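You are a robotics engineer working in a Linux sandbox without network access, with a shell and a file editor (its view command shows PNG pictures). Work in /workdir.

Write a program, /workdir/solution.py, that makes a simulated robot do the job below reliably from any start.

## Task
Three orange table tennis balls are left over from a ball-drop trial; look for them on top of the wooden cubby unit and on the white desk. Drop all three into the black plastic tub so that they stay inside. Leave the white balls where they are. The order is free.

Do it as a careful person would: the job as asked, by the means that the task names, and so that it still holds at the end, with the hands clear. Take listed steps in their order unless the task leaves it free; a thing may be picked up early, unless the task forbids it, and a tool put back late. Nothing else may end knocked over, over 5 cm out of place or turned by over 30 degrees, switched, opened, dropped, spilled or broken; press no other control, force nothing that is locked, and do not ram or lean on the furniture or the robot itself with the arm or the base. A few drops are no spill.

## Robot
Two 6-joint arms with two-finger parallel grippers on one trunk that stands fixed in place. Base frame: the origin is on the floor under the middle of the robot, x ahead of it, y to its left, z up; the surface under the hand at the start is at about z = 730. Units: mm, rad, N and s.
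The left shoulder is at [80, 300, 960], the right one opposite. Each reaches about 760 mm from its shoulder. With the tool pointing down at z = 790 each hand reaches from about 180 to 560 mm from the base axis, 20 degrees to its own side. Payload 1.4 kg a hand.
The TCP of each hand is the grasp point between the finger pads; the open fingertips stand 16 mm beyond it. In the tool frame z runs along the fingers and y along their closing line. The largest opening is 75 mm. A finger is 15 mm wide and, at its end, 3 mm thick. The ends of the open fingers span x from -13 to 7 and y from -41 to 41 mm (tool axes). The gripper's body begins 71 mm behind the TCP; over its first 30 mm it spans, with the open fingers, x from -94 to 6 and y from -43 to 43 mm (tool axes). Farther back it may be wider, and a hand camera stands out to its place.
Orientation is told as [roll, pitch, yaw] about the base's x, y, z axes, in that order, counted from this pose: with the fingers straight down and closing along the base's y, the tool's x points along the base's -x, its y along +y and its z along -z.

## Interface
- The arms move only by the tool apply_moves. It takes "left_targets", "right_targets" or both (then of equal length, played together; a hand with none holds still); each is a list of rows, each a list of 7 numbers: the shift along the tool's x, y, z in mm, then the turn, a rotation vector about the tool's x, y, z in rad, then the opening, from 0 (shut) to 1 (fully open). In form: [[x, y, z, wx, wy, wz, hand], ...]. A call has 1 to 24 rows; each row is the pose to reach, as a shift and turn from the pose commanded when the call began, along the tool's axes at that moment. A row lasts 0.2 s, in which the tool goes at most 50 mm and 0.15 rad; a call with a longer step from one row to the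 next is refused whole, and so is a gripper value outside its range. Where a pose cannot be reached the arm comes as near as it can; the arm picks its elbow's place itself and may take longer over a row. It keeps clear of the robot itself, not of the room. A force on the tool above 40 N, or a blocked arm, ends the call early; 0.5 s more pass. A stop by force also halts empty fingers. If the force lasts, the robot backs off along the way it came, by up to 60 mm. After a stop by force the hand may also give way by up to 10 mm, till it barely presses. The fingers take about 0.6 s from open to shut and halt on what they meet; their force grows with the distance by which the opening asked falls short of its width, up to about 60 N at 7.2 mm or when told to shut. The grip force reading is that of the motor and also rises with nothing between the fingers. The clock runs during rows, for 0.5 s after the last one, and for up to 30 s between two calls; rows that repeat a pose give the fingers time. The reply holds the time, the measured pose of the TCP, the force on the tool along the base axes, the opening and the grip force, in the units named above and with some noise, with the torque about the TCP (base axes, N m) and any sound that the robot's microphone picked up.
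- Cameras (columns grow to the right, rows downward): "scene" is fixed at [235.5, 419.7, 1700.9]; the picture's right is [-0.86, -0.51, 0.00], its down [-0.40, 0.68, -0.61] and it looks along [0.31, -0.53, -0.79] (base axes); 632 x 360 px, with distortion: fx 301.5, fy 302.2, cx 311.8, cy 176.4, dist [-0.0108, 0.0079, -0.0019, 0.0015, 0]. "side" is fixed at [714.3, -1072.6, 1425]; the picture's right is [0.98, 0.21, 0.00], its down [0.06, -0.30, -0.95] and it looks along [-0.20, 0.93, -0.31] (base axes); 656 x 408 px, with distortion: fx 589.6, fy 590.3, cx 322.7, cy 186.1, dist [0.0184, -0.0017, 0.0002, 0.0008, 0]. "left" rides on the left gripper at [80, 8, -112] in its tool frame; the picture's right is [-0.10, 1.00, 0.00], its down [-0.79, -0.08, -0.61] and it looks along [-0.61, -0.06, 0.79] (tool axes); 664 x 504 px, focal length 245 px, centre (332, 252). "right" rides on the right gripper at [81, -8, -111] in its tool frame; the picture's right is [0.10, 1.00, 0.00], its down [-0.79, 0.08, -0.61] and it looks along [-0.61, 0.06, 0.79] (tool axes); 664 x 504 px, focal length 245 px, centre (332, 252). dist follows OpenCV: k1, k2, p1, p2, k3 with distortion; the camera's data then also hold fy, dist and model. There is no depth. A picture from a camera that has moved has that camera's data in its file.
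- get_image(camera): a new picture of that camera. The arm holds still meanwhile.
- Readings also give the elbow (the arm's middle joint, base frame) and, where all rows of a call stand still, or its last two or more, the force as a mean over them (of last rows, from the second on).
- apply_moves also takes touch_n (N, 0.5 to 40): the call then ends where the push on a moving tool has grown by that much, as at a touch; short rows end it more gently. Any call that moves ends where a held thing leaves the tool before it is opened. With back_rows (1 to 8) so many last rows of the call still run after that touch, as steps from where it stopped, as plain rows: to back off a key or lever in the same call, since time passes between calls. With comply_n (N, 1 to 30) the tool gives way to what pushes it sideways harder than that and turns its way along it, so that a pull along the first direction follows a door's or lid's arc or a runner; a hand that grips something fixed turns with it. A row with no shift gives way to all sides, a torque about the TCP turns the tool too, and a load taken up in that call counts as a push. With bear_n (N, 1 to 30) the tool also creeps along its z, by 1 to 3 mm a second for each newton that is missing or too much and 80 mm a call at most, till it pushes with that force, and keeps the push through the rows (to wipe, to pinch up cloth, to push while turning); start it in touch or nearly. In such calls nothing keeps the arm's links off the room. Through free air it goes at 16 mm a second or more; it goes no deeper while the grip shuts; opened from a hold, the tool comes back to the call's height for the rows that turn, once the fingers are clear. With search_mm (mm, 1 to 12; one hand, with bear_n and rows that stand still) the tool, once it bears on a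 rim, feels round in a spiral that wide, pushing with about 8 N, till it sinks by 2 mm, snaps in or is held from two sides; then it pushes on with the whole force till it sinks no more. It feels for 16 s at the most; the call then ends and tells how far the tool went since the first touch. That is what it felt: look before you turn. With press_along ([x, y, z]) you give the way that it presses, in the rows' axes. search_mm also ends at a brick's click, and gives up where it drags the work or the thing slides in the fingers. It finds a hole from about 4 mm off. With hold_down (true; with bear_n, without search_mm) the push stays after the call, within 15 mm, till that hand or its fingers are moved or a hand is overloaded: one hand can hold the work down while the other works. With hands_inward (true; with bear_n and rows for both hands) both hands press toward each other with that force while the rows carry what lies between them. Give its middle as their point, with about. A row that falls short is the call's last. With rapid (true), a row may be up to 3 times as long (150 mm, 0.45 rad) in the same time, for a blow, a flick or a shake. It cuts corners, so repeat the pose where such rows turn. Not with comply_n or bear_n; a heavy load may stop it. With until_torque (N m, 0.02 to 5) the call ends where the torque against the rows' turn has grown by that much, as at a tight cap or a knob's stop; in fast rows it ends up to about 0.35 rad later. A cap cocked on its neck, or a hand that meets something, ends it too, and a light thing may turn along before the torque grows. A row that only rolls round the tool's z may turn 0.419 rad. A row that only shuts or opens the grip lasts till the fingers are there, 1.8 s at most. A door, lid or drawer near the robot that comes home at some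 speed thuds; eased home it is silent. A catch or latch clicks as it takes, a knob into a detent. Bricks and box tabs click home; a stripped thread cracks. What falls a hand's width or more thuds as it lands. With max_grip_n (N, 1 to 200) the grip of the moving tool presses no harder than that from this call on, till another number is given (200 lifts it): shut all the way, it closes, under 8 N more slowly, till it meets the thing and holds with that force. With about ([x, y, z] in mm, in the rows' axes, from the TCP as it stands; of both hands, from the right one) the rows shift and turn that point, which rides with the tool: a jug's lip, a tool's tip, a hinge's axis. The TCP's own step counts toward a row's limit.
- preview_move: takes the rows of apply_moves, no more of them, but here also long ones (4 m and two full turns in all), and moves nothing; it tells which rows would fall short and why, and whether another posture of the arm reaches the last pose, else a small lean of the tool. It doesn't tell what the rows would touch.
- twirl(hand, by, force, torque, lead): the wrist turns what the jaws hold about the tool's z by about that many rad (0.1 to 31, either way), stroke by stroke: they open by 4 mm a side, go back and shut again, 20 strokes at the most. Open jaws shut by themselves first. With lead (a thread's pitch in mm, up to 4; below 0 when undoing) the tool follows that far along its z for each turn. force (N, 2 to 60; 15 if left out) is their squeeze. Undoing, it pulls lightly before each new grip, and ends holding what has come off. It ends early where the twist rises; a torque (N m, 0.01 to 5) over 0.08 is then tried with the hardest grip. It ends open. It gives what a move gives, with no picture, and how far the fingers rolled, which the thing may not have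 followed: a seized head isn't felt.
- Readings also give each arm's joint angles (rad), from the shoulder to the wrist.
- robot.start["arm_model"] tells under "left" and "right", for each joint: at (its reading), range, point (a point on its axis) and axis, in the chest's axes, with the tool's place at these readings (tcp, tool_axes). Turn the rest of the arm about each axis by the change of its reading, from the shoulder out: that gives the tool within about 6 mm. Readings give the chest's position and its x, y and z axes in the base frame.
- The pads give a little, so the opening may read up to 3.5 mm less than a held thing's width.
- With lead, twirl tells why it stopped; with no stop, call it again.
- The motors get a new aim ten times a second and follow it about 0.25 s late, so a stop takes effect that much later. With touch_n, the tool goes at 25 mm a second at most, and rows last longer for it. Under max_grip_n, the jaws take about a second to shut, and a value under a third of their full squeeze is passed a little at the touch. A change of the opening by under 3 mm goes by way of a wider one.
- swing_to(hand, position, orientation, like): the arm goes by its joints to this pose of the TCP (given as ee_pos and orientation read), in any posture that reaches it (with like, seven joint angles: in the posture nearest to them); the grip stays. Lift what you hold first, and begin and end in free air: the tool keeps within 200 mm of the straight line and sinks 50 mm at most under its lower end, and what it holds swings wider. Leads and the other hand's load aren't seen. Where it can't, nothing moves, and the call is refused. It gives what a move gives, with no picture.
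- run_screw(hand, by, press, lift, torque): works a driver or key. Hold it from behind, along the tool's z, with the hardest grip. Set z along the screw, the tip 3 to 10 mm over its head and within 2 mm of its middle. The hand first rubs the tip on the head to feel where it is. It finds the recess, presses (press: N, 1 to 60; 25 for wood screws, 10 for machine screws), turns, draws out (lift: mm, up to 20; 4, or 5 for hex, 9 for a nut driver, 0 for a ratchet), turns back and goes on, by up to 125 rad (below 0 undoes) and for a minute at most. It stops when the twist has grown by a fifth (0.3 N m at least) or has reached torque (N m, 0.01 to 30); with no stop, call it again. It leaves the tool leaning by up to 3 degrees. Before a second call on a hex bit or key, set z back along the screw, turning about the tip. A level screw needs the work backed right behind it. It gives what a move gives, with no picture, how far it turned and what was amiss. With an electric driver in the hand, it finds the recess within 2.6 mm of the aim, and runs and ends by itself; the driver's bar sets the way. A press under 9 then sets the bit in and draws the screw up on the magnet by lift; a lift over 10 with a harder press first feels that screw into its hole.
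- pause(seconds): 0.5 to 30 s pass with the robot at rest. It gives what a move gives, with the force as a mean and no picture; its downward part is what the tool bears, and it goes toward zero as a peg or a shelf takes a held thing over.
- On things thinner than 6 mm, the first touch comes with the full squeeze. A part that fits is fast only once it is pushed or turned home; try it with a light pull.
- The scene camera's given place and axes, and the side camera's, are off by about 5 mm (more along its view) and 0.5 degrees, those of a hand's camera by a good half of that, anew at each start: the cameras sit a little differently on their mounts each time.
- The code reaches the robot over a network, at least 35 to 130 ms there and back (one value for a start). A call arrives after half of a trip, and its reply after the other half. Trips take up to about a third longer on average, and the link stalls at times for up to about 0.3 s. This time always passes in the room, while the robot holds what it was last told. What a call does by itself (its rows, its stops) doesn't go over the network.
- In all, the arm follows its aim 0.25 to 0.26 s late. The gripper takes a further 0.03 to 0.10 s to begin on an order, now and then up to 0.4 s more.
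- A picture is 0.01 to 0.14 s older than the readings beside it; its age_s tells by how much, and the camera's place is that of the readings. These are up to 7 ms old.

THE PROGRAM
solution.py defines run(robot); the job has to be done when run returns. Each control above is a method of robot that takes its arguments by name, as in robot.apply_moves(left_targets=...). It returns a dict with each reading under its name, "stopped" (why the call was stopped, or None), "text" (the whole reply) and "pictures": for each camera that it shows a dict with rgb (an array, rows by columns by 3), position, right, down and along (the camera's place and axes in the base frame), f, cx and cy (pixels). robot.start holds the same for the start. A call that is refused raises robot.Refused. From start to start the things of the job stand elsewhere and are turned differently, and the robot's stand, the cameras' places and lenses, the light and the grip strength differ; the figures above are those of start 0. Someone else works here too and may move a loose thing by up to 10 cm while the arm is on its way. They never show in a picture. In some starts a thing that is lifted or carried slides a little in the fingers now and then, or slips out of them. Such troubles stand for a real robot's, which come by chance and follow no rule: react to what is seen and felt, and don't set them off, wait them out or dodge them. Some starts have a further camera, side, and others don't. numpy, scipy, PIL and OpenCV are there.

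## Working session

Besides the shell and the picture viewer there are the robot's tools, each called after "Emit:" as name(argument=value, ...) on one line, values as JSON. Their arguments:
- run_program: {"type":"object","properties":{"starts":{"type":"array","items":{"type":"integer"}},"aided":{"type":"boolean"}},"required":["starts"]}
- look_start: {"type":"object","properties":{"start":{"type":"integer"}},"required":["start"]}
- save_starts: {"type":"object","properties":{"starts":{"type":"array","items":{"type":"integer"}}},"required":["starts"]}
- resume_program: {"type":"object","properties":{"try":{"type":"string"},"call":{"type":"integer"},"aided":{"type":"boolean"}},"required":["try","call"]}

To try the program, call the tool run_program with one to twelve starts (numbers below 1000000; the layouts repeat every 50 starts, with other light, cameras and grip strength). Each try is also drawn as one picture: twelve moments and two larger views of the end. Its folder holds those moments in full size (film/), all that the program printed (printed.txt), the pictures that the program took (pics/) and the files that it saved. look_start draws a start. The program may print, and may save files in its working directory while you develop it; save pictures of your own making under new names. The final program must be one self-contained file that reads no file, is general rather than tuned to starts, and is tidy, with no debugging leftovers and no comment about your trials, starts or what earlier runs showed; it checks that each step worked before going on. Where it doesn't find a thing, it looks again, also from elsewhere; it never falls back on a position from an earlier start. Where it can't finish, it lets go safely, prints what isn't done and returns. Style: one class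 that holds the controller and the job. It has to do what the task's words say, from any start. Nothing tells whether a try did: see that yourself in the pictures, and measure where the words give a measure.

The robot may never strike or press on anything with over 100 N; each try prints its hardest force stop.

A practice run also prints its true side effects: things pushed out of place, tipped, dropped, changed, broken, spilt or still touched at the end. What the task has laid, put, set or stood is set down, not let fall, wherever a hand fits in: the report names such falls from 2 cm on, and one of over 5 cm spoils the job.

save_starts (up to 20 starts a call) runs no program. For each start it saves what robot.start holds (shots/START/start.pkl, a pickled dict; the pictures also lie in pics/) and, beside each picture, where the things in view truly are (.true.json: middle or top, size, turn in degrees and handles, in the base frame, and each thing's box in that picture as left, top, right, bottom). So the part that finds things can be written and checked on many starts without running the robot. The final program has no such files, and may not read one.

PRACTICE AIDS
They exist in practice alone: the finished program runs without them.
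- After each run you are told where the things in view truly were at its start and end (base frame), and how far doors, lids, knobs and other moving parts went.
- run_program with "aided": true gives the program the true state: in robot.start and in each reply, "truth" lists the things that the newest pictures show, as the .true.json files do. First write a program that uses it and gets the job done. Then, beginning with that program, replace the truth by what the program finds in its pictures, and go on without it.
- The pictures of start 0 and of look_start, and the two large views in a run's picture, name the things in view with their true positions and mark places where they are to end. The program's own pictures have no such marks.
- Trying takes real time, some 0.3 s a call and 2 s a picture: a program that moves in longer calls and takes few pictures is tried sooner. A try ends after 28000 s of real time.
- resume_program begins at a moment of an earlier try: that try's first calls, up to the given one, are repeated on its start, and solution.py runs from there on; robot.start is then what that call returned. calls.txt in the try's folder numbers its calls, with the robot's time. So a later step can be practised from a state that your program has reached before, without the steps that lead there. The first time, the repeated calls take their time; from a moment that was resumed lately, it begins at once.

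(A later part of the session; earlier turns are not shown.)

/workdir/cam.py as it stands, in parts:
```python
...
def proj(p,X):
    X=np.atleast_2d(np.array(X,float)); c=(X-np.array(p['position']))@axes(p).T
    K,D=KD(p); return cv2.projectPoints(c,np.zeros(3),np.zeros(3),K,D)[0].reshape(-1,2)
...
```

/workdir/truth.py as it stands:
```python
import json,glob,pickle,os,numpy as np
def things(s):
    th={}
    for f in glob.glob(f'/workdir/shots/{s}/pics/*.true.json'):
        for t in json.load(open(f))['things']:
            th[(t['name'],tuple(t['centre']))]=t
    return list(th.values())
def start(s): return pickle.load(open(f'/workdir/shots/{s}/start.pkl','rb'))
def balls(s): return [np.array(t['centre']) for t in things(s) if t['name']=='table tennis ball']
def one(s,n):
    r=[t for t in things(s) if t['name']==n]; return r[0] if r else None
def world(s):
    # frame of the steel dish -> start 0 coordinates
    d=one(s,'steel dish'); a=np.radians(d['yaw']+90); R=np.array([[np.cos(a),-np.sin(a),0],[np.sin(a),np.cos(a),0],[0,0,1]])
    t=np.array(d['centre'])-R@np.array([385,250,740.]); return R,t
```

Emit:
run_program(starts=[0,1,2,3,4,5,8,9,20,25,28,17], aided=true)

```text
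start 0: the program ran to its end; ended at 7 s after 11 calls; force stops 0; side effects: none; picture: runs/004_start0/film.png
truly, at the start (base frame, mm): table tennis ball middle [667.0, 5.0, 1046.0], turned 3.0 degrees; plastic tub middle [638.0, -133.0, 956.0], turned -90.0 degrees; table tennis ball middle [619.0, 113.0, 1046.0], turned 178.0 degrees; table tennis ball middle [474.0, -48.0, 750.0], turned -148.0 degrees; mug middle [350.0, -380.0, 777.0], turned -50.0 degrees; washer middle [369.0, 263.0, 746.0], turned -58.0 degrees; nut middle [385.0, 296.0, 738.0], turned -122.0 degrees; nut middle [388.0, 255.0, 743.0], turned -45.0 degrees; wing nut middle [373.0, 262.0, 741.0], turned -140.0 degrees; nut middle [394.0, 267.0, 738.0], turned 175.0 degrees; bolt middle [379.0, 242.0, 742.0], turned -175.0 degrees; nut middle [419.0, 253.0, 738.0], turned 80.0 degrees; steel dish middle [385.0, 250.0, 740.0], turned -90.0 degrees; washer middle [398.0, 222.0, 746.0], turned 141.0 degrees; nut middle [398.0, 229.0, 742.0], turned -39.0 degrees; washer middle [370.0, 230.0, 740.0], turned 161.0 degrees
truly, at the end (base frame, mm): table tennis ball middle [667.0, 5.0, 1046.0], turned 3.0 degrees; plastic tub middle [638.0, -133.0, 956.0], turned -90.0 degrees; table tennis ball middle [619.0, 113.0, 1046.0], turned 178.0 degrees; table tennis ball middle [474.0, -48.0, 750.0], turned -148.0 degrees; ball tube cap middle [580.0, -290.0, 868.0], turned -90.0 degrees
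left t 1.6 cmd [285. 300. 960.] err [ 2.2 -0.5 -0.7] [-0.1  0.1 -0.1] F [5.0, 0.3, 3.3] w 75.0 0.1 None []
right t 1.6 cmd [ 285. -300.  960.] err [ 0.8  0.1 -0.4] [ 0.1 -0.   0.1] F [4.8, 0.7, 2.2] w 75.3 0.0 None []
left t 3.7 cmd [ 233.2  200.  1060. ] err [-0.2 -0.2 -2.4] [0.  0.3 0. ] F [-1.0, 0.9, -2.5] w 75.0 0.1 None []
right t 3.7 cmd [ 233.2 -200.  1060. ] err [ 1.   0.  -2.9] [ 0.1  1.  -0.7] F [0.9, 0.5, -1.4] w 75.3 0.1 None []
left t 6.3 cmd [ 341.  169. 1230.] err [-1.5 -0.5 -2. ] [ 0.4  0.2 -0.3] F [-2.1, -0.3, -4.2] w 75.0 0.1 None []
right t 6.3 cmd [ 341. -169. 1230.] err [-1.3 -0.4 -1.8] [-0.5  0.2  0.3] F [-2.2, -1.3, -3.5] w 75.3 0.1 None []

start 1: the program ran to its end; ended at 7 s after 11 calls; force stops 0; side effects: none; picture: runs/004_start1/film.png
truly, at the start (base frame, mm): table tennis ball middle [703.0, -12.0, 1046.0], turned -158.0 degrees; plastic tub middle [638.0, -133.0, 956.0], turned -90.0 degrees; table tennis ball middle [580.0, 106.0, 1046.0], turned 91.0 degrees; table tennis ball middle [350.0, -100.0, 750.0], turned 62.0 degrees; mug middle [350.0, -380.0, 777.0], turned -50.0 degrees; washer middle [369.0, 263.0, 746.0], turned -58.0 degrees; nut middle [385.0, 296.0, 738.0], turned -122.0 degrees; nut middle [388.0, 255.0, 743.0], turned -45.0 degrees; wing nut middle [373.0, 262.0, 741.0], turned -140.0 degrees; nut middle [394.0, 267.0, 738.0], turned 175.0 degrees; bolt middle [379.0, 242.0, 742.0], turned -175.0 degrees; nut middle [419.0, 253.0, 738.0], turned 80.0 degrees; steel dish middle [385.0, 250.0, 740.0], turned -90.0 degrees; washer middle [398.0, 222.0, 746.0], turned 141.0 degrees; nut middle [398.0, 229.0, 742.0], turned -39.0 degrees; washer middle [370.0, 230.0, 740.0], turned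 161.0 degrees
truly, at the end (base frame, mm): table tennis ball middle [703.0, -12.0, 1046.0], turned -158.0 degrees; plastic tub middle [638.0, -133.0, 956.0], turned -90.0 degrees; table tennis ball middle [580.0, 106.0, 1046.0], turned 91.0 degrees; table tennis ball middle [350.0, -100.0, 750.0], turned 62.0 degrees
left t 1.6 cmd [285. 300. 960.] err [ 2.7 -0.6  0.1] [ 0.2 -0.4 -0.2] F [4.3, 1.4, 2.9] w 74.9 0.0 None []
right t 1.6 cmd [ 285. -300.  960.] err [ 3.3  1.7 -0.8] [-0.  -0.4 -0.2] F [4.0, -1.2, 1.9] w 75.1 0.1 None []
left t 3.8 cmd [ 233.2  200.  1060. ] err [-1.3 -0.1 -1.1] [-0.5  0.1 -0.3] F [-0.2, 1.3, -2.5] w 74.9 0.0 None []
right t 3.8 cmd [ 233.2 -200.  1060. ] err [0.1 0.4 0.2] [0.1 0.  0.1] F [1.7, -0.2, 0.0] w 75.1 0.1 None []
left t 6.5 cmd [ 341.  169. 1230.] err [-3.  -0.3 -1.2] [ 0.1  0.4 -0.2] F [-0.2, -0.4, 2.2] w 74.9 0.0 None []
right t 6.5 cmd [ 341. -169. 1230.] err [-2.9  1.5  0.5] [-0.2  0.3  0.3] F [1.8, 1.9, 3.7] w 75.1 0.0 None []

start 2: the program ran to its end; ended at 7 s after 11 calls; force stops 0; side effects: none; picture: runs/004_start2/film.png
truly, at the start (base frame, mm): table tennis ball middle [589.0, -21.0, 1046.0], turned 128.0 degrees; plastic tub middle [638.0, -133.0, 956.0], turned -90.0 degrees; table tennis ball middle [599.0, 72.0, 1046.0], turned -177.0 degrees; table tennis ball middle [326.0, -260.0, 750.0], turned 122.0 degrees; mug middle [350.0, -380.0, 777.0], turned -50.0 degrees; washer middle [369.0, 263.0, 746.0], turned -58.0 degrees; nut middle [385.0, 296.0, 738.0], turned -122.0 degrees; nut middle [388.0, 255.0, 743.0], turned -45.0 degrees; wing nut middle [373.0, 262.0, 741.0], turned -140.0 degrees; nut middle [394.0, 267.0, 738.0], turned 175.0 degrees; bolt middle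 [379.0, 242.0, 742.0], turned -175.0 degrees; nut middle [419.0, 253.0, 738.0], turned 80.0 degrees; steel dish middle [385.0, 250.0, 740.0], turned -90.0 degrees; washer middle [398.0, 222.0, 746.0], turned 141.0 degrees; nut middle [398.0, 229.0, 742.0], turned -39.0 degrees; washer middle [370.0, 230.0, 740.0], turned 161.0 degrees
truly, at the end (base frame, mm): table tennis ball middle [589.0, -21.0, 1046.0], turned 128.0 degrees; plastic tub middle [638.0, -133.0, 956.0], turned -90.0 degrees; table tennis ball middle [599.0, 72.0, 1046.0], turned -177.0 degrees; table tennis ball middle [326.0, -260.0, 750.0], turned 122.0 degrees; ball tube cap middle [580.0, -290.0, 868.0], turned -90.0 degrees
left t 1.9 cmd [285. 300. 960.] err [ 2.7 -0.9  1.7] [ 0.3 -0.2  0.1] F [4.4, 2.2, 2.4] w 74.9 0.1 None []
right t 1.9 cmd [ 285. -300.  960.] err [ 2.9 -1.3  1.9] [-0.3 -0.1  0.2] F [2.4, -0.3, 0.3] w 75.0 0.1 None []
left t 4.1 cmd [ 233.2  200.  1060. ] err [ 1.4 -1.3 -1.6] [-0.3 -0.  -0.2] F [-1.4, 1.1, -1.5] w 74.9 0.2 None []
right t 4.1 cmd [ 233.2 -200.  1060. ] err [ 2.1 -0.5 -2.9] [-0.1  0.4 -0.2] F [-0.2, -1.7, -1.9] w 75.0 0.1 None []
left t 6.9 cmd [ 341.  169. 1230.] err [-0.7  0.6 -3.1] [ 0.2  0.4 -0.2] F [-2.0, 0.0, -4.2] w 74.9 0.0 None []
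right t 6.9 cmd [ 341. -169. 1230.] err [-4.5 -0.5 -3.7] [-0.1  0.4  0.3] F [-1.7, -0.7, -4.8] w 75.0 0.0 None []

start 3: the program ran to its end; ended at 7 s after 11 calls; force stops 0; side effects: none; picture: runs/004_start3/film.png
truly, at the start (base frame, mm): table tennis ball middle [695.0, 75.0, 1046.0], turned -100.0 degrees; plastic tub middle [638.0, -33.0, 956.0], turned -90.0 degrees; table tennis ball middle [676.0, 226.0, 1046.0], turned 89.0 degrees; table tennis ball middle [493.0, -77.0, 750.0], turned -81.0 degrees; mug middle [350.0, -280.0, 777.0], turned -50.0 degrees; washer middle [398.0, 322.0, 746.0], turned 141.0 degrees; nut middle [398.0, 329.0, 742.0], turned -39.0 degrees; bolt middle [379.0, 342.0, 742.0], turned -175.0 degrees; nut middle [383.0, 320.0, 738.0], turned 100.0 degrees; washer middle [370.0, 330.0, 740.0], turned 161.0 degrees; nut middle [388.0, 355.0, 743.0], turned -45.0 degrees; washer middle [369.0, 363.0, 746.0], turned -58.0 degrees; nut middle [419.0, 353.0, 738.0], turned 80.0 degrees; steel dish middle [385.0, 350.0, 740.0], turned -90.0 degrees; wing nut middle [373.0, 362.0, 741.0], turned -140.0 degrees; nut middle [394.0, 367.0, 738.0], turned 175.0 degrees
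truly, at the end (base frame, mm): table tennis ball middle [695.0, 75.0, 1046.0], turned -100.0 degrees; plastic tub middle [638.0, -33.0, 956.0], turned -90.0 degrees; table tennis ball middle [676.0, 226.0, 1046.0], turned 89.0 degrees; table tennis ball middle [493.0, -77.0, 750.0], turned -81.0 degrees; ball tube cap middle [580.0, -190.0, 868.0], turned -90.0 degrees; dusting brush middle [595.0, 85.0, 846.0], turned -90.0 degrees
left t 1.6 cmd [285. 300. 960.] err [ 2.3  1.1 -1.6] [ 0.1 -0.1  0.1] F [4.0, 0.3, 1.9] w 74.9 0.2 None []
right t 1.6 cmd [ 285. -300.  960.] err [ 1.7 -0.9  0.2] [0.1 0.1 0.1] F [4.5, -1.9, 3.1] w 75.3 0.1 None []
left t 3.7 cmd [ 233.2  200.  1060. ] err [-0.8 -2.2 -3.1] [ 0.1  0.2 -0. ] F [-0.2, 1.9, -1.5] w 74.9 0.1 None []
right t 3.7 cmd [ 233.2 -200.  1060. ] err [ 1.  -0.5 -1.3] [-0.3  0.4 -0.1] F [0.8, -1.2, -1.4] w 75.3 0.1 None []
left t 6.4 cmd [ 341.  169. 1230.] err [-2.1 -1.5 -1.8] [ 0.2 -0.  -0. ] F [-1.2, 0.2, -4.5] w 74.9 0.1 None []
right t 6.4 cmd [ 341. -169. 1230.] err [-2.3 -1.5 -2.5] [-0.4  0.3  0.2] F [-2.7, 0.0, -3.9] w 75.3 0.0 None []

start 4: the program ran to its end; ended at 7 s after 11 calls; force stops 0; side effects: none; picture: runs/004_start4/film.png
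truly, at the start (base frame, mm): table tennis ball middle [541.0, 118.0, 1046.0], turned 11.0 degrees; plastic tub middle [588.0, -83.0, 956.0], turned -90.0 degrees; table tennis ball middle [633.0, 175.0, 1046.0], turned -56.0 degrees; table tennis ball middle [381.0, -122.0, 750.0], turned 76.0 degrees; washer middle [319.0, 313.0, 746.0], turned -58.0 degrees; bolt middle [329.0, 292.0, 742.0], turned -175.0 degrees; wing nut middle [323.0, 312.0, 741.0], turned -140.0 degrees; nut middle [338.0, 305.0, 743.0], turned -45.0 degrees; washer middle [320.0, 280.0, 740.0], turned 161.0 degrees; ball tube cap middle [530.0, -240.0, 868.0], turned -90.0 degrees; washer middle [348.0, 272.0, 746.0], turned 141.0 degrees; nut middle [348.0, 279.0, 742.0], turned -39.0 degrees; washer middle [290.0, 299.0, 735.0], turned -8.0 degrees; nut middle [344.0, 317.0, 738.0], turned 175.0 degrees; nut middle [333.0, 270.0, 738.0], turned 100.0 degrees; steel dish middle [335.0, 300.0, 740.0], turned -90.0 degrees
truly, at the end (base frame, mm): table tennis ball middle [541.0, 118.0, 1046.0], turned 11.0 degrees; plastic tub middle [588.0, -83.0, 956.0], turned -90.0 degrees; table tennis ball middle [633.0, 175.0, 1046.0], turned -56.0 degrees; table tennis ball middle [381.0, -122.0, 750.0], turned 76.0 degrees; ball tube cap middle [530.0, -240.0, 868.0], turned -90.0 degrees; dusting brush middle [545.0, 35.0, 846.0], turned -90.0 degrees
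left t 1.6 cmd [285. 300. 960.] err [-0.7 -0.2 -3.1] [ 0.   0.9 -0.1] F [3.4, 1.9, 0.3] w 75.0 0.1 None []
right t 1.6 cmd [ 285. -300.  960.] err [ 2.3 -1.4 -0.1] [-0.2 -0.5 -0. ] F [2.6, 1.3, 1.7] w 75.1 0.1 None []
left t 3.7 cmd [ 233.2  200.  1060. ] err [ 0.8  0.9 -4. ] [-0.1  0.5  0.1] F [1.0, 1.0, -2.3] w 75.0 0.0 None []
right t 3.7 cmd [ 233.2 -200.  1060. ] err [ 0.1  0.2 -3.1] [0.2 0.1 0.5] F [0.0, -0.7, -1.9] w 75.1 0.0 None []
left t 6.3 cmd [ 341.  169. 1230.] err [-3.5  0.  -1.9] [ 0.5  0.2 -0.4] F [-1.7, 0.9, -3.7] w 75.0 0.1 None []
right t 6.3 cmd [ 341. -169. 1230.] err [-2.2 -0.9 -3.6] [-0.3  0.7  0.2] F [-1.3, 0.6, -4.1] w 75.1 0.1 None []

start 5: the program ran to its end; ended at 7 s after 11 calls; force stops 0; side effects: none; picture: runs/004_start5/film.png
truly, at the start (base frame, mm): table tennis ball middle [586.0, 36.0, 1046.0], turned -158.0 degrees; plastic tub middle [612.0, -87.0, 956.0], turned -89.0 degrees; table tennis ball middle [629.0, 146.0, 1046.0], turned -146.0 degrees; table tennis ball middle [318.0, -146.0, 750.0], turned 20.0 degrees; mug middle [350.0, -330.0, 777.0], turned -50.0 degrees; washer middle [369.0, 313.0, 746.0], turned -58.0 degrees; washer middle [398.0, 272.0, 746.0], turned 141.0 degrees; nut middle [388.0, 305.0, 743.0], turned -45.0 degrees; bolt middle [379.0, 292.0, 742.0], turned -175.0 degrees; nut middle [398.0, 279.0, 742.0], turned -39.0 degrees; wing nut middle [373.0, 312.0, 741.0], turned -140.0 degrees; washer middle [370.0, 280.0, 740.0], turned 161.0 degrees; nut middle [394.0, 317.0, 738.0], turned 175.0 degrees; nut middle [419.0, 303.0, 738.0], turned 80.0 degrees; nut middle [383.0, 270.0, 738.0], turned 100.0 degrees; steel dish middle [385.0, 300.0, 740.0], turned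 -90.0 degrees
truly, at the end (base frame, mm): table tennis ball middle [586.0, 36.0, 1046.0], turned -158.0 degrees; plastic tub middle [612.0, -87.0, 956.0], turned -89.0 degrees; table tennis ball middle [629.0, 146.0, 1046.0], turned -146.0 degrees; table tennis ball middle [318.0, -146.0, 750.0], turned 20.0 degrees; ball tube cap middle [580.0, -240.0, 868.0], turned -90.0 degrees
left t 1.7 cmd [285. 300. 960.] err [ 4.2 -0.8 -0.6] [-0.  -0.3 -0.1] F [4.2, -0.5, 1.8] w 75.0 0.0 None []
right t 1.7 cmd [ 285. -300.  960.] err [ 3.   0.2 -0.4] [-0.2 -0.2  0.2] F [2.8, -0.5, 1.9] w 75.0 0.1 None []
left t 3.9 cmd [ 233.2  200.  1060. ] err [ 0.3  0.2 -1.9] [-0.2  0.1 -0.4] F [-0.1, 0.7, -3.4] w 75.0 0.0 None []
right t 3.9 cmd [ 233.2 -200.  1060. ] err [-0.3  0.4 -2.3] [-0.1  0.4 -0.1] F [-0.3, -1.3, -2.6] w 75.0 0.1 None []
left t 6.7 cmd [ 341.  169. 1230.] err [-2.7  1.  -3.1] [ 0.2  0.6 -0.2] F [-2.0, -0.1, -3.2] w 75.0 0.1 None []
right t 6.7 cmd [ 341. -169. 1230.] err [-2.3  0.2 -3. ] [-0.6  0.5  0.3] F [-1.4, 0.5, -2.1] w 75.0 0.1 None []

start 8: the program ran to its end; ended at 7 s after 11 calls; force stops 0; side effects: none; picture: runs/004_start8/film.png
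truly, at the start (base frame, mm): table tennis ball middle [528.0, 70.0, 1046.0], turned 70.0 degrees; plastic tub middle [588.0, -33.0, 956.0], turned -90.0 degrees; table tennis ball middle [545.0, 150.0, 1046.0], turned 84.0 degrees; table tennis ball middle [374.0, 54.0, 750.0], turned -91.0 degrees; washer middle [348.0, 322.0, 746.0], turned 141.0 degrees; washer middle [320.0, 330.0, 740.0], turned 161.0 degrees; nut middle [333.0, 320.0, 738.0], turned 100.0 degrees; bolt middle [329.0, 342.0, 742.0], turned -175.0 degrees; nut middle [348.0, 329.0, 742.0], turned -39.0 degrees; washer middle [319.0, 363.0, 746.0], turned -58.0 degrees; nut middle [338.0, 355.0, 743.0], turned -45.0 degrees; sponge middle [470.0, -305.0, 746.0]; wing nut middle [323.0, 362.0, 741.0], turned -140.0 degrees; washer middle [290.0, 349.0, 735.0], turned -8.0 degrees; mug middle [300.0, -280.0, 777.0], turned -50.0 degrees; steel dish middle [335.0, 350.0, 740.0], turned -90.0 degrees
truly, at the end (base frame, mm): table tennis ball middle [528.0, 70.0, 1046.0], turned 70.0 degrees; plastic tub middle [588.0, -33.0, 956.0], turned -90.0 degrees; table tennis ball middle [545.0, 150.0, 1046.0], turned 84.0 degrees; table tennis ball middle [374.0, 54.0, 750.0], turned -91.0 degrees; ball tube cap middle [530.0, -190.0, 868.0], turned -90.0 degrees; dusting brush middle [545.0, 85.0, 846.0], turned -90.0 degrees
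left t 1.7 cmd [285. 300. 960.] err [-0.5  0.2 -4.6] [ 0.   0.6 -0.3] F [1.0, -0.1, -2.1] w 75.0 0.0 None []
right t 1.7 cmd [ 285. -300.  960.] err [ 1.7 -0.1  0.5] [ 0.  -0.1  0. ] F [4.1, 0.1, 1.9] w 75.1 0.1 None []
left t 3.8 cmd [ 233.2  200.  1060. ] err [ 0.3  1.5 -0.3] [-0.2  0.1  0. ] F [-1.2, 0.9, -3.0] w 75.0 0.1 None []
right t 3.8 cmd [ 233.2 -200.  1060. ] err [-1.7  0.5 -3.1] [-0.2  0.6 -0. ] F [1.1, -0.3, -0.9] w 75.1 0.1 None []
left t 6.5 cmd [ 341.  169. 1230.] err [-3.2 -1.4 -0.5] [ 0.1  0.3 -0.3] F [-1.4, -0.5, -2.9] w 75.0 0.1 None []
right t 6.5 cmd [ 341. -169. 1230.] err [-3.8 -1.7 -1.1] [-0.4  0.4  0.3] F [-1.7, 0.4, -1.2] w 75.1 0.1 None []

start 9: the program ran to its end; ended at 8 s after 11 calls; force stops 0; side effects: none; picture: runs/004_start9/film.png
truly, at the start (base frame, mm): table tennis ball middle [544.0, 56.0, 1046.0], turned 24.0 degrees; plastic tub middle [588.0, -83.0, 956.0], turned -90.0 degrees; table tennis ball middle [527.0, 145.0, 1046.0], turned 48.0 degrees; table tennis ball middle [297.0, -99.0, 750.0], turned 102.0 degrees; washer middle [319.0, 313.0, 746.0], turned -58.0 degrees; wing nut middle [323.0, 312.0, 741.0], turned -140.0 degrees; bolt middle [329.0, 292.0, 742.0], turned -175.0 degrees; nut middle [338.0, 305.0, 743.0], turned -45.0 degrees; ball tube cap middle [530.0, -240.0, 868.0], turned -90.0 degrees; washer middle [320.0, 280.0, 740.0], turned 161.0 degrees; washer middle [348.0, 272.0, 746.0], turned 141.0 degrees; nut middle [348.0, 279.0, 742.0], turned -39.0 degrees; washer middle [290.0, 299.0, 735.0], turned -8.0 degrees; nut middle [344.0, 317.0, 738.0], turned 175.0 degrees; steel dish middle [335.0, 300.0, 740.0], turned -90.0 degrees; nut middle [333.0, 270.0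, 738.0], turned 100.0 degrees
truly, at the end (base frame, mm): table tennis ball middle [544.0, 56.0, 1046.0], turned 24.0 degrees; plastic tub middle [588.0, -83.0, 956.0], turned -90.0 degrees; table tennis ball middle [527.0, 145.0, 1046.0], turned 48.0 degrees; table tennis ball middle [297.0, -99.0, 750.0], turned 102.0 degrees; ball tube cap middle [530.0, -240.0, 868.0], turned -90.0 degrees; dusting brush middle [545.0, 35.0, 846.0], turned -90.0 degrees; glue gun trigger middle [586.0, 103.0, 845.0], slid to -0.0 (shut 0.0, open 7.0)
truly, parts that move: glue gun trigger slides from 0 (shut) to 7 (open) mm: -0 at the start, -0 to -0 on the way, -0 at the end
left t 1.7 cmd [285. 300. 960.] err [-1.   1.9 -3.3] [-0.   0.7  0.1] F [-0.3, 1.3, -1.2] w 75.1 0.1 None []
right t 1.7 cmd [ 285. -300.  960.] err [2.4 0.6 0. ] [-0.  -0.2 -0.1] F [2.2, -0.4, -0.1] w 75.1 0.1 None []
left t 4.0 cmd [ 233.2  200.  1060. ] err [ 0.9  0.6 -2.5] [-0.3  0.5  0.2] F [-0.4, 1.3, -0.9] w 75.1 0.0 None []
right t 4.0 cmd [ 233.2 -200.  1060. ] err [-0.6 -0.2 -1.6] [ 0.2  0.4 -0.2] F [-0.4, -1.3, -2.8] w 75.1 0.0 None []
left t 6.9 cmd [ 341.  169. 1230.] err [-0.4  0.  -0.5] [ 0.1  0.2 -0.5] F [-2.0, 0.3, -4.3] w 75.1 0.0 None []
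right t 6.9 cmd [ 341. -169. 1230.] err [-2.3 -0.1 -0.6] [-0.   0.3  0.4] F [-1.4, 0.2, -0.8] w 75.1 0.0 None []

start 20: the program ran to its end; ended at 7 s after 11 calls; force stops 0; side effects: none; picture: runs/004_start20/film.png
truly, at the start (base frame, mm): table tennis ball middle [657.0, 38.0, 1046.0], turned -6.0 degrees; plastic tub middle [611.0, -97.0, 956.0], turned 92.0 degrees; table tennis ball middle [609.0, 195.0, 1046.0], turned -96.0 degrees; table tennis ball middle [406.0, -195.0, 750.0], turned -20.0 degrees; mug middle [350.0, -330.0, 777.0], turned -50.0 degrees; washer middle [398.0, 272.0, 746.0], turned 141.0 degrees; washer middle [369.0, 313.0, 746.0], turned -58.0 degrees; nut middle [388.0, 305.0, 743.0], turned -45.0 degrees; bolt middle [379.0, 292.0, 742.0], turned -175.0 degrees; nut middle [398.0, 279.0, 742.0], turned -39.0 degrees; wing nut middle [373.0, 312.0, 741.0], turned -140.0 degrees; washer middle [370.0, 280.0, 740.0], turned 161.0 degrees; nut middle [419.0, 303.0, 738.0], turned 80.0 degrees; nut middle [394.0, 317.0, 738.0], turned 175.0 degrees; nut middle [383.0, 270.0, 738.0], turned 100.0 degrees; steel dish middle [385.0, 300.0, 740.0], turned -90.0 degrees
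truly, at the end (base frame, mm): table tennis ball middle [657.0, 38.0, 1046.0], turned -6.0 degrees; plastic tub middle [611.0, -97.0, 956.0], turned 92.0 degrees; table tennis ball middle [609.0, 195.0, 1046.0], turned -96.0 degrees; table tennis ball middle [406.0, -195.0, 750.0], turned -20.0 degrees; ball tube cap middle [580.0, -240.0, 868.0], turned -90.0 degrees
left t 1.7 cmd [285. 300. 960.] err [ 5.7 -0.3  2. ] [-0.2 -0.  -0.3] F [6.2, -2.0, 2.4] w 75.2 0.0 None []
right t 1.7 cmd [ 285. -300.  960.] err [ 3.9  0.  -0.7] [ 0.1 -0.4  0. ] F [2.8, 0.2, 2.0] w 74.9 0.1 None []
left t 3.9 cmd [ 233.2  200.  1060. ] err [ 0.5  0.2 -4.5] [-0.1  0.6  0.3] F [1.0, 0.6, -1.5] w 75.2 0.1 None []
right t 3.9 cmd [ 233.2 -200.  1060. ] err [-1.2  1.5 -1.4] [0.3 0.2 0.4] F [-1.3, -1.8, -2.7] w 74.9 0.0 None []
left t 6.6 cmd [ 341.  169. 1230.] err [-1.7  0.5 -1.3] [ 0.3  0.2 -0.3] F [-2.2, 0.3, -1.8] w 75.2 0.1 None []
right t 6.6 cmd [ 341. -169. 1230.] err [-2.5  0.7 -2.4] [-0.3  0.6  0.3] F [-2.2, 0.5, -4.8] w 74.9 0.0 None []

start 25: the program ran to its end; ended at 7 s after 11 calls; force stops 0; side effects: none; picture: runs/004_start25/film.png
truly, at the start (base frame, mm): table tennis ball middle [606.0, -42.0, 1046.0], turned -5.0 degrees; plastic tub middle [588.0, -183.0, 956.0], turned -90.0 degrees; table tennis ball middle [632.0, 96.0, 1046.0], turned -107.0 degrees; table tennis ball middle [368.0, -191.0, 750.0], turned -157.0 degrees; cross screwdriver middle [345.0, 360.0, 745.0], turned -4.0 degrees; nut middle [335.0, 246.0, 738.0], turned -122.0 degrees; washer middle [319.0, 213.0, 746.0], turned -58.0 degrees; mug middle [300.0, -430.0, 777.0], turned -50.0 degrees; wing nut middle [323.0, 212.0, 741.0], turned -140.0 degrees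; nut middle [344.0, 217.0, 738.0], turned 175.0 degrees; nut middle [338.0, 205.0, 743.0], turned -45.0 degrees; bolt middle [329.0, 192.0, 742.0], turned -175.0 degrees; washer middle [290.0, 199.0, 735.0], turned -8.0 degrees; steel dish middle [335.0, 200.0, 740.0], turned -90.0 degrees; nut middle [369.0, 203.0, 738.0], turned 80.0 degrees; washer middle [320.0, 180.0, 740.0], turned 161.0 degrees
truly, at the end (base frame, mm): table tennis ball middle [606.0, -42.0, 1046.0], turned -5.0 degrees; plastic tub middle [588.0, -183.0, 956.0], turned -90.0 degrees; table tennis ball middle [632.0, 96.0, 1046.0], turned -107.0 degrees; table tennis ball middle [368.0, -191.0, 750.0], turned -157.0 degrees; dusting brush middle [545.0, -65.0, 846.0], turned -90.0 degrees; ball tube cap middle [530.0, -340.0, 868.0], turned -90.0 degrees; wooden riser middle [588.0, -183.0, 809.0], turned -90.0 degrees
left t 1.3 cmd [285. 300. 960.] err [-1.3 -0.8 -3.9] [ 0.2  0.7 -0.1] F [0.7, 0.7, -2.6] w 75.0 0.1 None []
right t 1.3 cmd [ 285. -300.  960.] err [-2.6  0.5 -2. ] [-0.   0.9  0.2] F [3.7, -0.7, 0.2] w 74.8 0.0 None []
left t 3.4 cmd [ 233.2  200.  1060. ] err [ 1.1  0.7 -3.2] [-0.1  0.4  0.4] F [0.1, 0.3, -2.0] w 75.0 0.2 None []
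right t 3.4 cmd [ 233.2 -200.  1060. ] err [-0.5 -0.2 -0.3] [ 0.1  0.5 -0.5] F [-0.1, -0.6, -2.4] w 74.8 0.1 None []
left t 6.1 cmd [ 341.  169. 1230.] err [-2.4  0.8 -1.9] [ 0.1  0.2 -0.2] F [-2.5, -0.4, -3.4] w 75.0 0.1 None []
right t 6.1 cmd [ 341. -169. 1230.] err [-1.7 -2.1 -1.8] [-0.3  0.3  0.1] F [-2.2, 0.3, -4.7] w 74.8 0.0 None []

start 28: the program ran to its end; ended at 7 s after 11 calls; force stops 0; side effects: none; picture: runs/004_start28/film.png
truly, at the start (base frame, mm): table tennis ball middle [651.0, 149.0, 1046.0], turned -149.0 degrees; plastic tub middle [757.0, 74.0, 956.0], turned -45.0 degrees; table tennis ball middle [570.0, 314.0, 1046.0], turned 146.0 degrees; table tennis ball middle [488.0, -57.0, 750.0], turned -40.0 degrees; nut middle [275.0, 198.0, 738.0], turned -77.0 degrees; nut middle [329.0, 192.0, 738.0], turned 125.0 degrees; nut middle [302.0, 184.0, 738.0], turned -140.0 degrees; nut middle [307.0, 172.0, 743.0], turned 0.0 degrees; washer middle [288.0, 164.0, 746.0], turned -13.0 degrees; wing nut middle [290.0, 166.0, 741.0], turned -95.0 degrees; bolt middle [309.0, 156.0, 742.0], turned -130.0 degrees; nut middle [332.0, 161.0, 742.0], turned 6.0 degrees; washer middle [336.0, 156.0, 746.0], turned -174.0 degrees; steel dish middle [308.0, 166.0, 740.0], turned -45.0 degrees; washer middle [311.0, 142.0, 740.0], turned -154.0 degrees; nut middle [328.0, 143.0, 738.0], turned 145.0 degrees
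truly, at the end (base frame, mm): table tennis ball middle [651.0, 149.0, 1046.0], turned -149.0 degrees; plastic tub middle [757.0, 74.0, 956.0], turned -45.0 degrees; table tennis ball middle [570.0, 314.0, 1046.0], turned 146.0 degrees; table tennis ball middle [488.0, -57.0, 750.0], turned -40.0 degrees
left t 1.8 cmd [285. 300. 960.] err [ -9.5 -19.1  -6.7] [-4.6  3.  -3.5] F [-1.0, -6.1, -5.0] w 74.5 0.1 None []
right t 1.8 cmd [ 285. -300.  960.] err [ 1.9 -1.4 -0.1] [-0.1 -0.2  0.1] F [5.1, 0.2, 2.3] w 74.7 0.2 None []
left t 4.0 cmd [ 233.2  200.  1060. ] err [-0.1  0.4 -1.6] [-0.   0.7  0.2] F [-1.2, 1.7, -4.3] w 75.2 0.0 None []
right t 4.0 cmd [ 233.2 -200.  1060. ] err [-0.6 -0.5 -3.1] [0.  0.3 0.2] F [-0.4, -1.4, -2.6] w 74.7 0.0 None []
left t 6.6 cmd [ 341.  169. 1230.] err [-1.2  2.  -2.1] [ 0.5  0.2 -0.4] F [-1.1, -0.1, -1.1] w 75.2 0.1 None []
right t 6.6 cmd [ 341. -169. 1230.] err [-2.5 -0.4 -1.3] [-0.1  0.6  0.2] F [-1.6, -0.9, -2.3] w 74.7 0.1 None []

start 17: the program ran to its end; ended at 7 s after 11 calls; force stops 0; side effects: none; picture: runs/004_start17/film.png
truly, at the start (base frame, mm): table tennis ball middle [603.0, -4.0, 1046.0], turned -85.0 degrees; plastic tub middle [638.0, -133.0, 956.0], turned -90.0 degrees; table tennis ball middle [697.0, 66.0, 1046.0], turned -149.0 degrees; table tennis ball middle [432.0, -140.0, 750.0], turned -72.0 degrees; mug middle [350.0, -380.0, 777.0], turned -50.0 degrees; washer middle [369.0, 263.0, 746.0], turned -58.0 degrees; nut middle [385.0, 296.0, 738.0], turned -122.0 degrees; nut middle [388.0, 255.0, 743.0], turned -45.0 degrees; nut middle [394.0, 267.0, 738.0], turned 175.0 degrees; wing nut middle [373.0, 262.0, 741.0], turned -140.0 degrees; bolt middle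 [379.0, 242.0, 742.0], turned -175.0 degrees; nut middle [419.0, 253.0, 738.0], turned 80.0 degrees; steel dish middle [385.0, 250.0, 740.0], turned -90.0 degrees; washer middle [398.0, 222.0, 746.0], turned 141.0 degrees; nut middle [398.0, 229.0, 742.0], turned -39.0 degrees; washer middle [370.0, 230.0, 740.0], turned 161.0 degrees
truly, at the end (base frame, mm): table tennis ball middle [603.0, -4.0, 1046.0], turned -85.0 degrees; plastic tub middle [638.0, -133.0, 956.0], turned -90.0 degrees; table tennis ball middle [697.0, 66.0, 1046.0], turned -149.0 degrees; table tennis ball middle [432.0, -140.0, 750.0], turned -72.0 degrees; ball tube cap middle [580.0, -290.0, 868.0], turned -90.0 degrees
left t 1.6 cmd [285. 300. 960.] err [ 2.8  1.4 -0.8] [-0.1 -0.4 -0.1] F [4.3, -0.9, 2.5] w 74.8 0.0 None []
right t 1.6 cmd [ 285. -300.  960.] err [ 3.6  0.6 -1.6] [ 0.1 -0.1  0. ] F [3.7, -0.4, 0.9] w 74.8 0.1 None []
left t 3.8 cmd [ 233.2  200.  1060. ] err [ 2.4  2.6 -0.1] [-0.1  0.   0.1] F [0.0, 1.1, -1.3] w 74.8 0.0 None []
right t 3.8 cmd [ 233.2 -200.  1060. ] err [-0.   0.4 -2.8] [0.  0.5 0.1] F [-0.1, -1.4, -1.7] w 74.8 0.1 None []
left t 6.4 cmd [ 341.  169. 1230.] err [-1.7 -1.5 -0.8] [ 0.2  0.3 -0.5] F [-1.5, -2.4, 1.7] w 74.8 0.0 None []
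right t 6.4 cmd [ 341. -169. 1230.] err [-2.9 -1.5  0.3] [-0.4  0.2  0.3] F [-2.9, -0.1, -4.6] w 74.8 0.1 None []
```

```bash
cd /workdir; cat > data.py <<'E'
import pickle,glob,re,cv2,numpy as np
def survey():
    out={}
    for f in sorted(glob.glob('/workdir/runs/004_start*/log.pkl')): out[int(re.search(r'start(\d+)',f).group(1))]=pickle.load(open(f,'rb'))
    return out
def mont(ims,out,cols=3,W=664,H=504,scale=1):
    L=[]
    for name,im in ims:
        c=np.zeros((H,W,3),np.uint8); h,w=min(im.shape[0],H),min(im.shape[1],W); c[:h,:w]=(im if im.ndim==3 else np.dstack([im]*3))[:h,:w,::-1]
        cv2.putText(c,str(name),(5,20),0,0.7,(0,255,255),2); L.append(c)
    while len(L)%cols: L.append(L[0]*0)
    M=np.vstack([np.hstack(L[i:i+cols]) for i in range(0,len(L),cols)])
    cv2.imwrite(out,cv2.resize(M,None,fx=scale,fy=scale,interpolation=cv2.INTER_AREA))
E
python3 -c "
from data import *
D=survey()
mont([(f'{s} {e[\"tag\"]} {e[\"cam\"]}',e['pic']['rgb']) for s in (3,28) for e in D[s]['log'] if e['cam']!='side'],'tmp/a.png',cols=3,scale=.8)"
```

```text
(no output)
```

View /workdir/tmp/a.png

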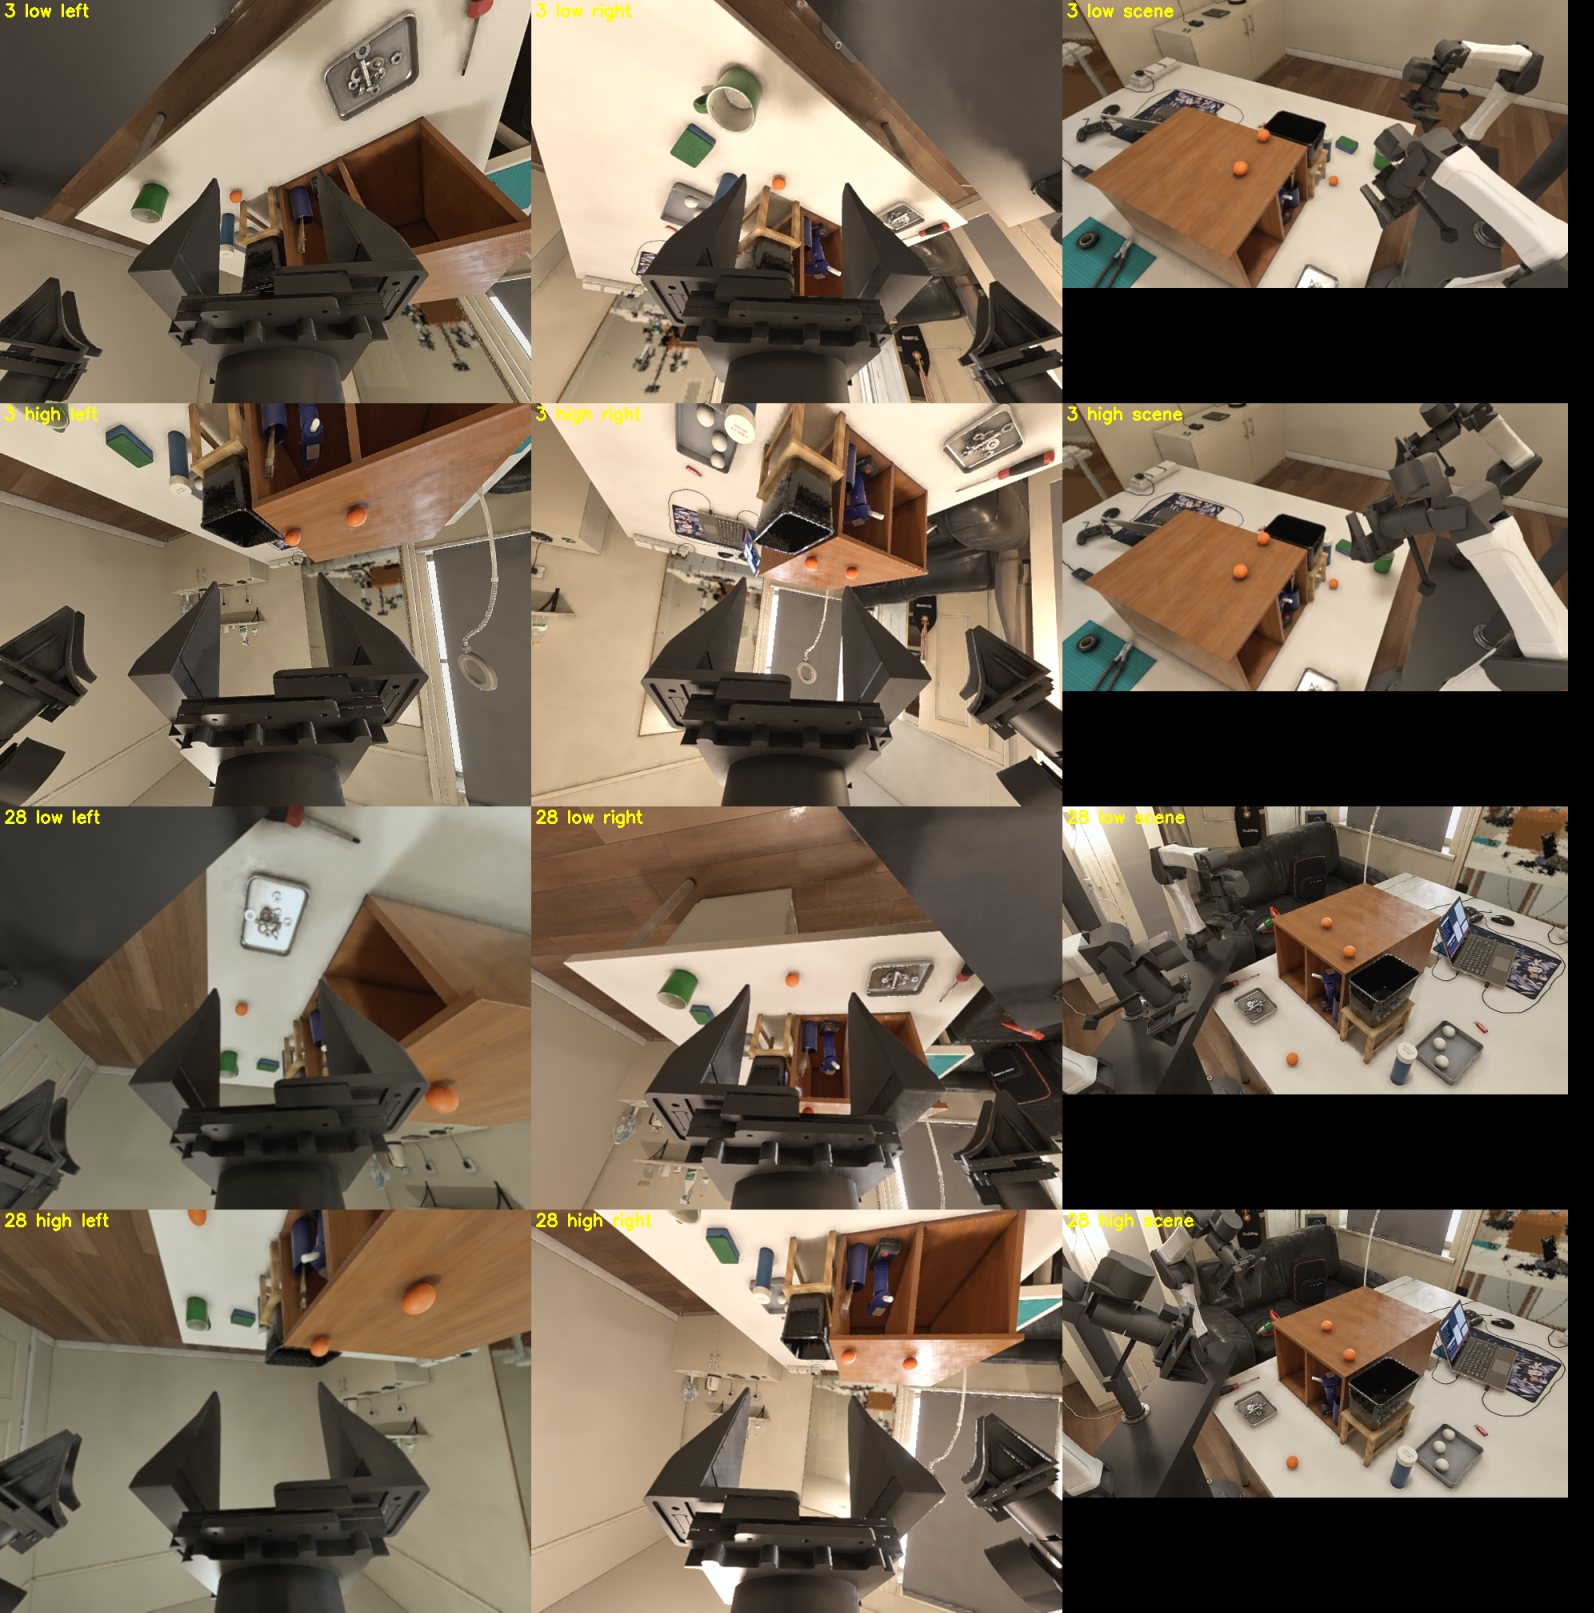

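```bash
cd /workdir; cat >> data.py <<'E'
from truth import *
def allpics():
    L=[]
    for s in range(30):
        for c,p in start(s)['pictures'].items(): L.append((s,'start',c,p))
    for s,d in survey().items():
        for e in d['log']: L.append((s,e['tag'],e['cam'],e['pic']))
    return L
E
python3 - <<'E'
from data import *; from cam import *
rng=np.random.default_rng(0)
tiles=[]
L=allpics(); rng.shuffle(L)
for s,tag,c,p in L:
    for b in balls(s):
        if (b-p['position'])@p['along']<50: continue
        u,v=proj(p,b)[0]; r=int(20*p['f']/((b-p['position'])@p['along'])*3)+6
        h,w=p['rgb'].shape[:2]
        if not(r<u<w-r and r<v<h-r): continue
        im=p['rgb'][int(v)-r:int(v)+r,int(u)-r:int(u)+r]; f=im.astype(np.float32)
        lab=cv2.cvtColor(f/255,cv2.COLOR_RGB2Lab)
        if lab[...,1].max()<30: continue
        a=np.clip(lab[...,1]*4,0,255); n=np.clip((f[...,0]-f[...,1])/(f[...,0]+f[...,1]+40)*600,0,255)
        t=np.vstack([im,np.dstack([a]*3),np.dstack([n]*3)]).astype(np.uint8)
        tiles.append(cv2.resize(t,(80,240)))
    if len(tiles)>=100: break
cv2.imwrite('tmp/a.png',np.vstack([np.hstack(tiles[i:i+22]) for i in range(0,88,22)])[:,:,::-1])
E
```

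```text
(no output)
```

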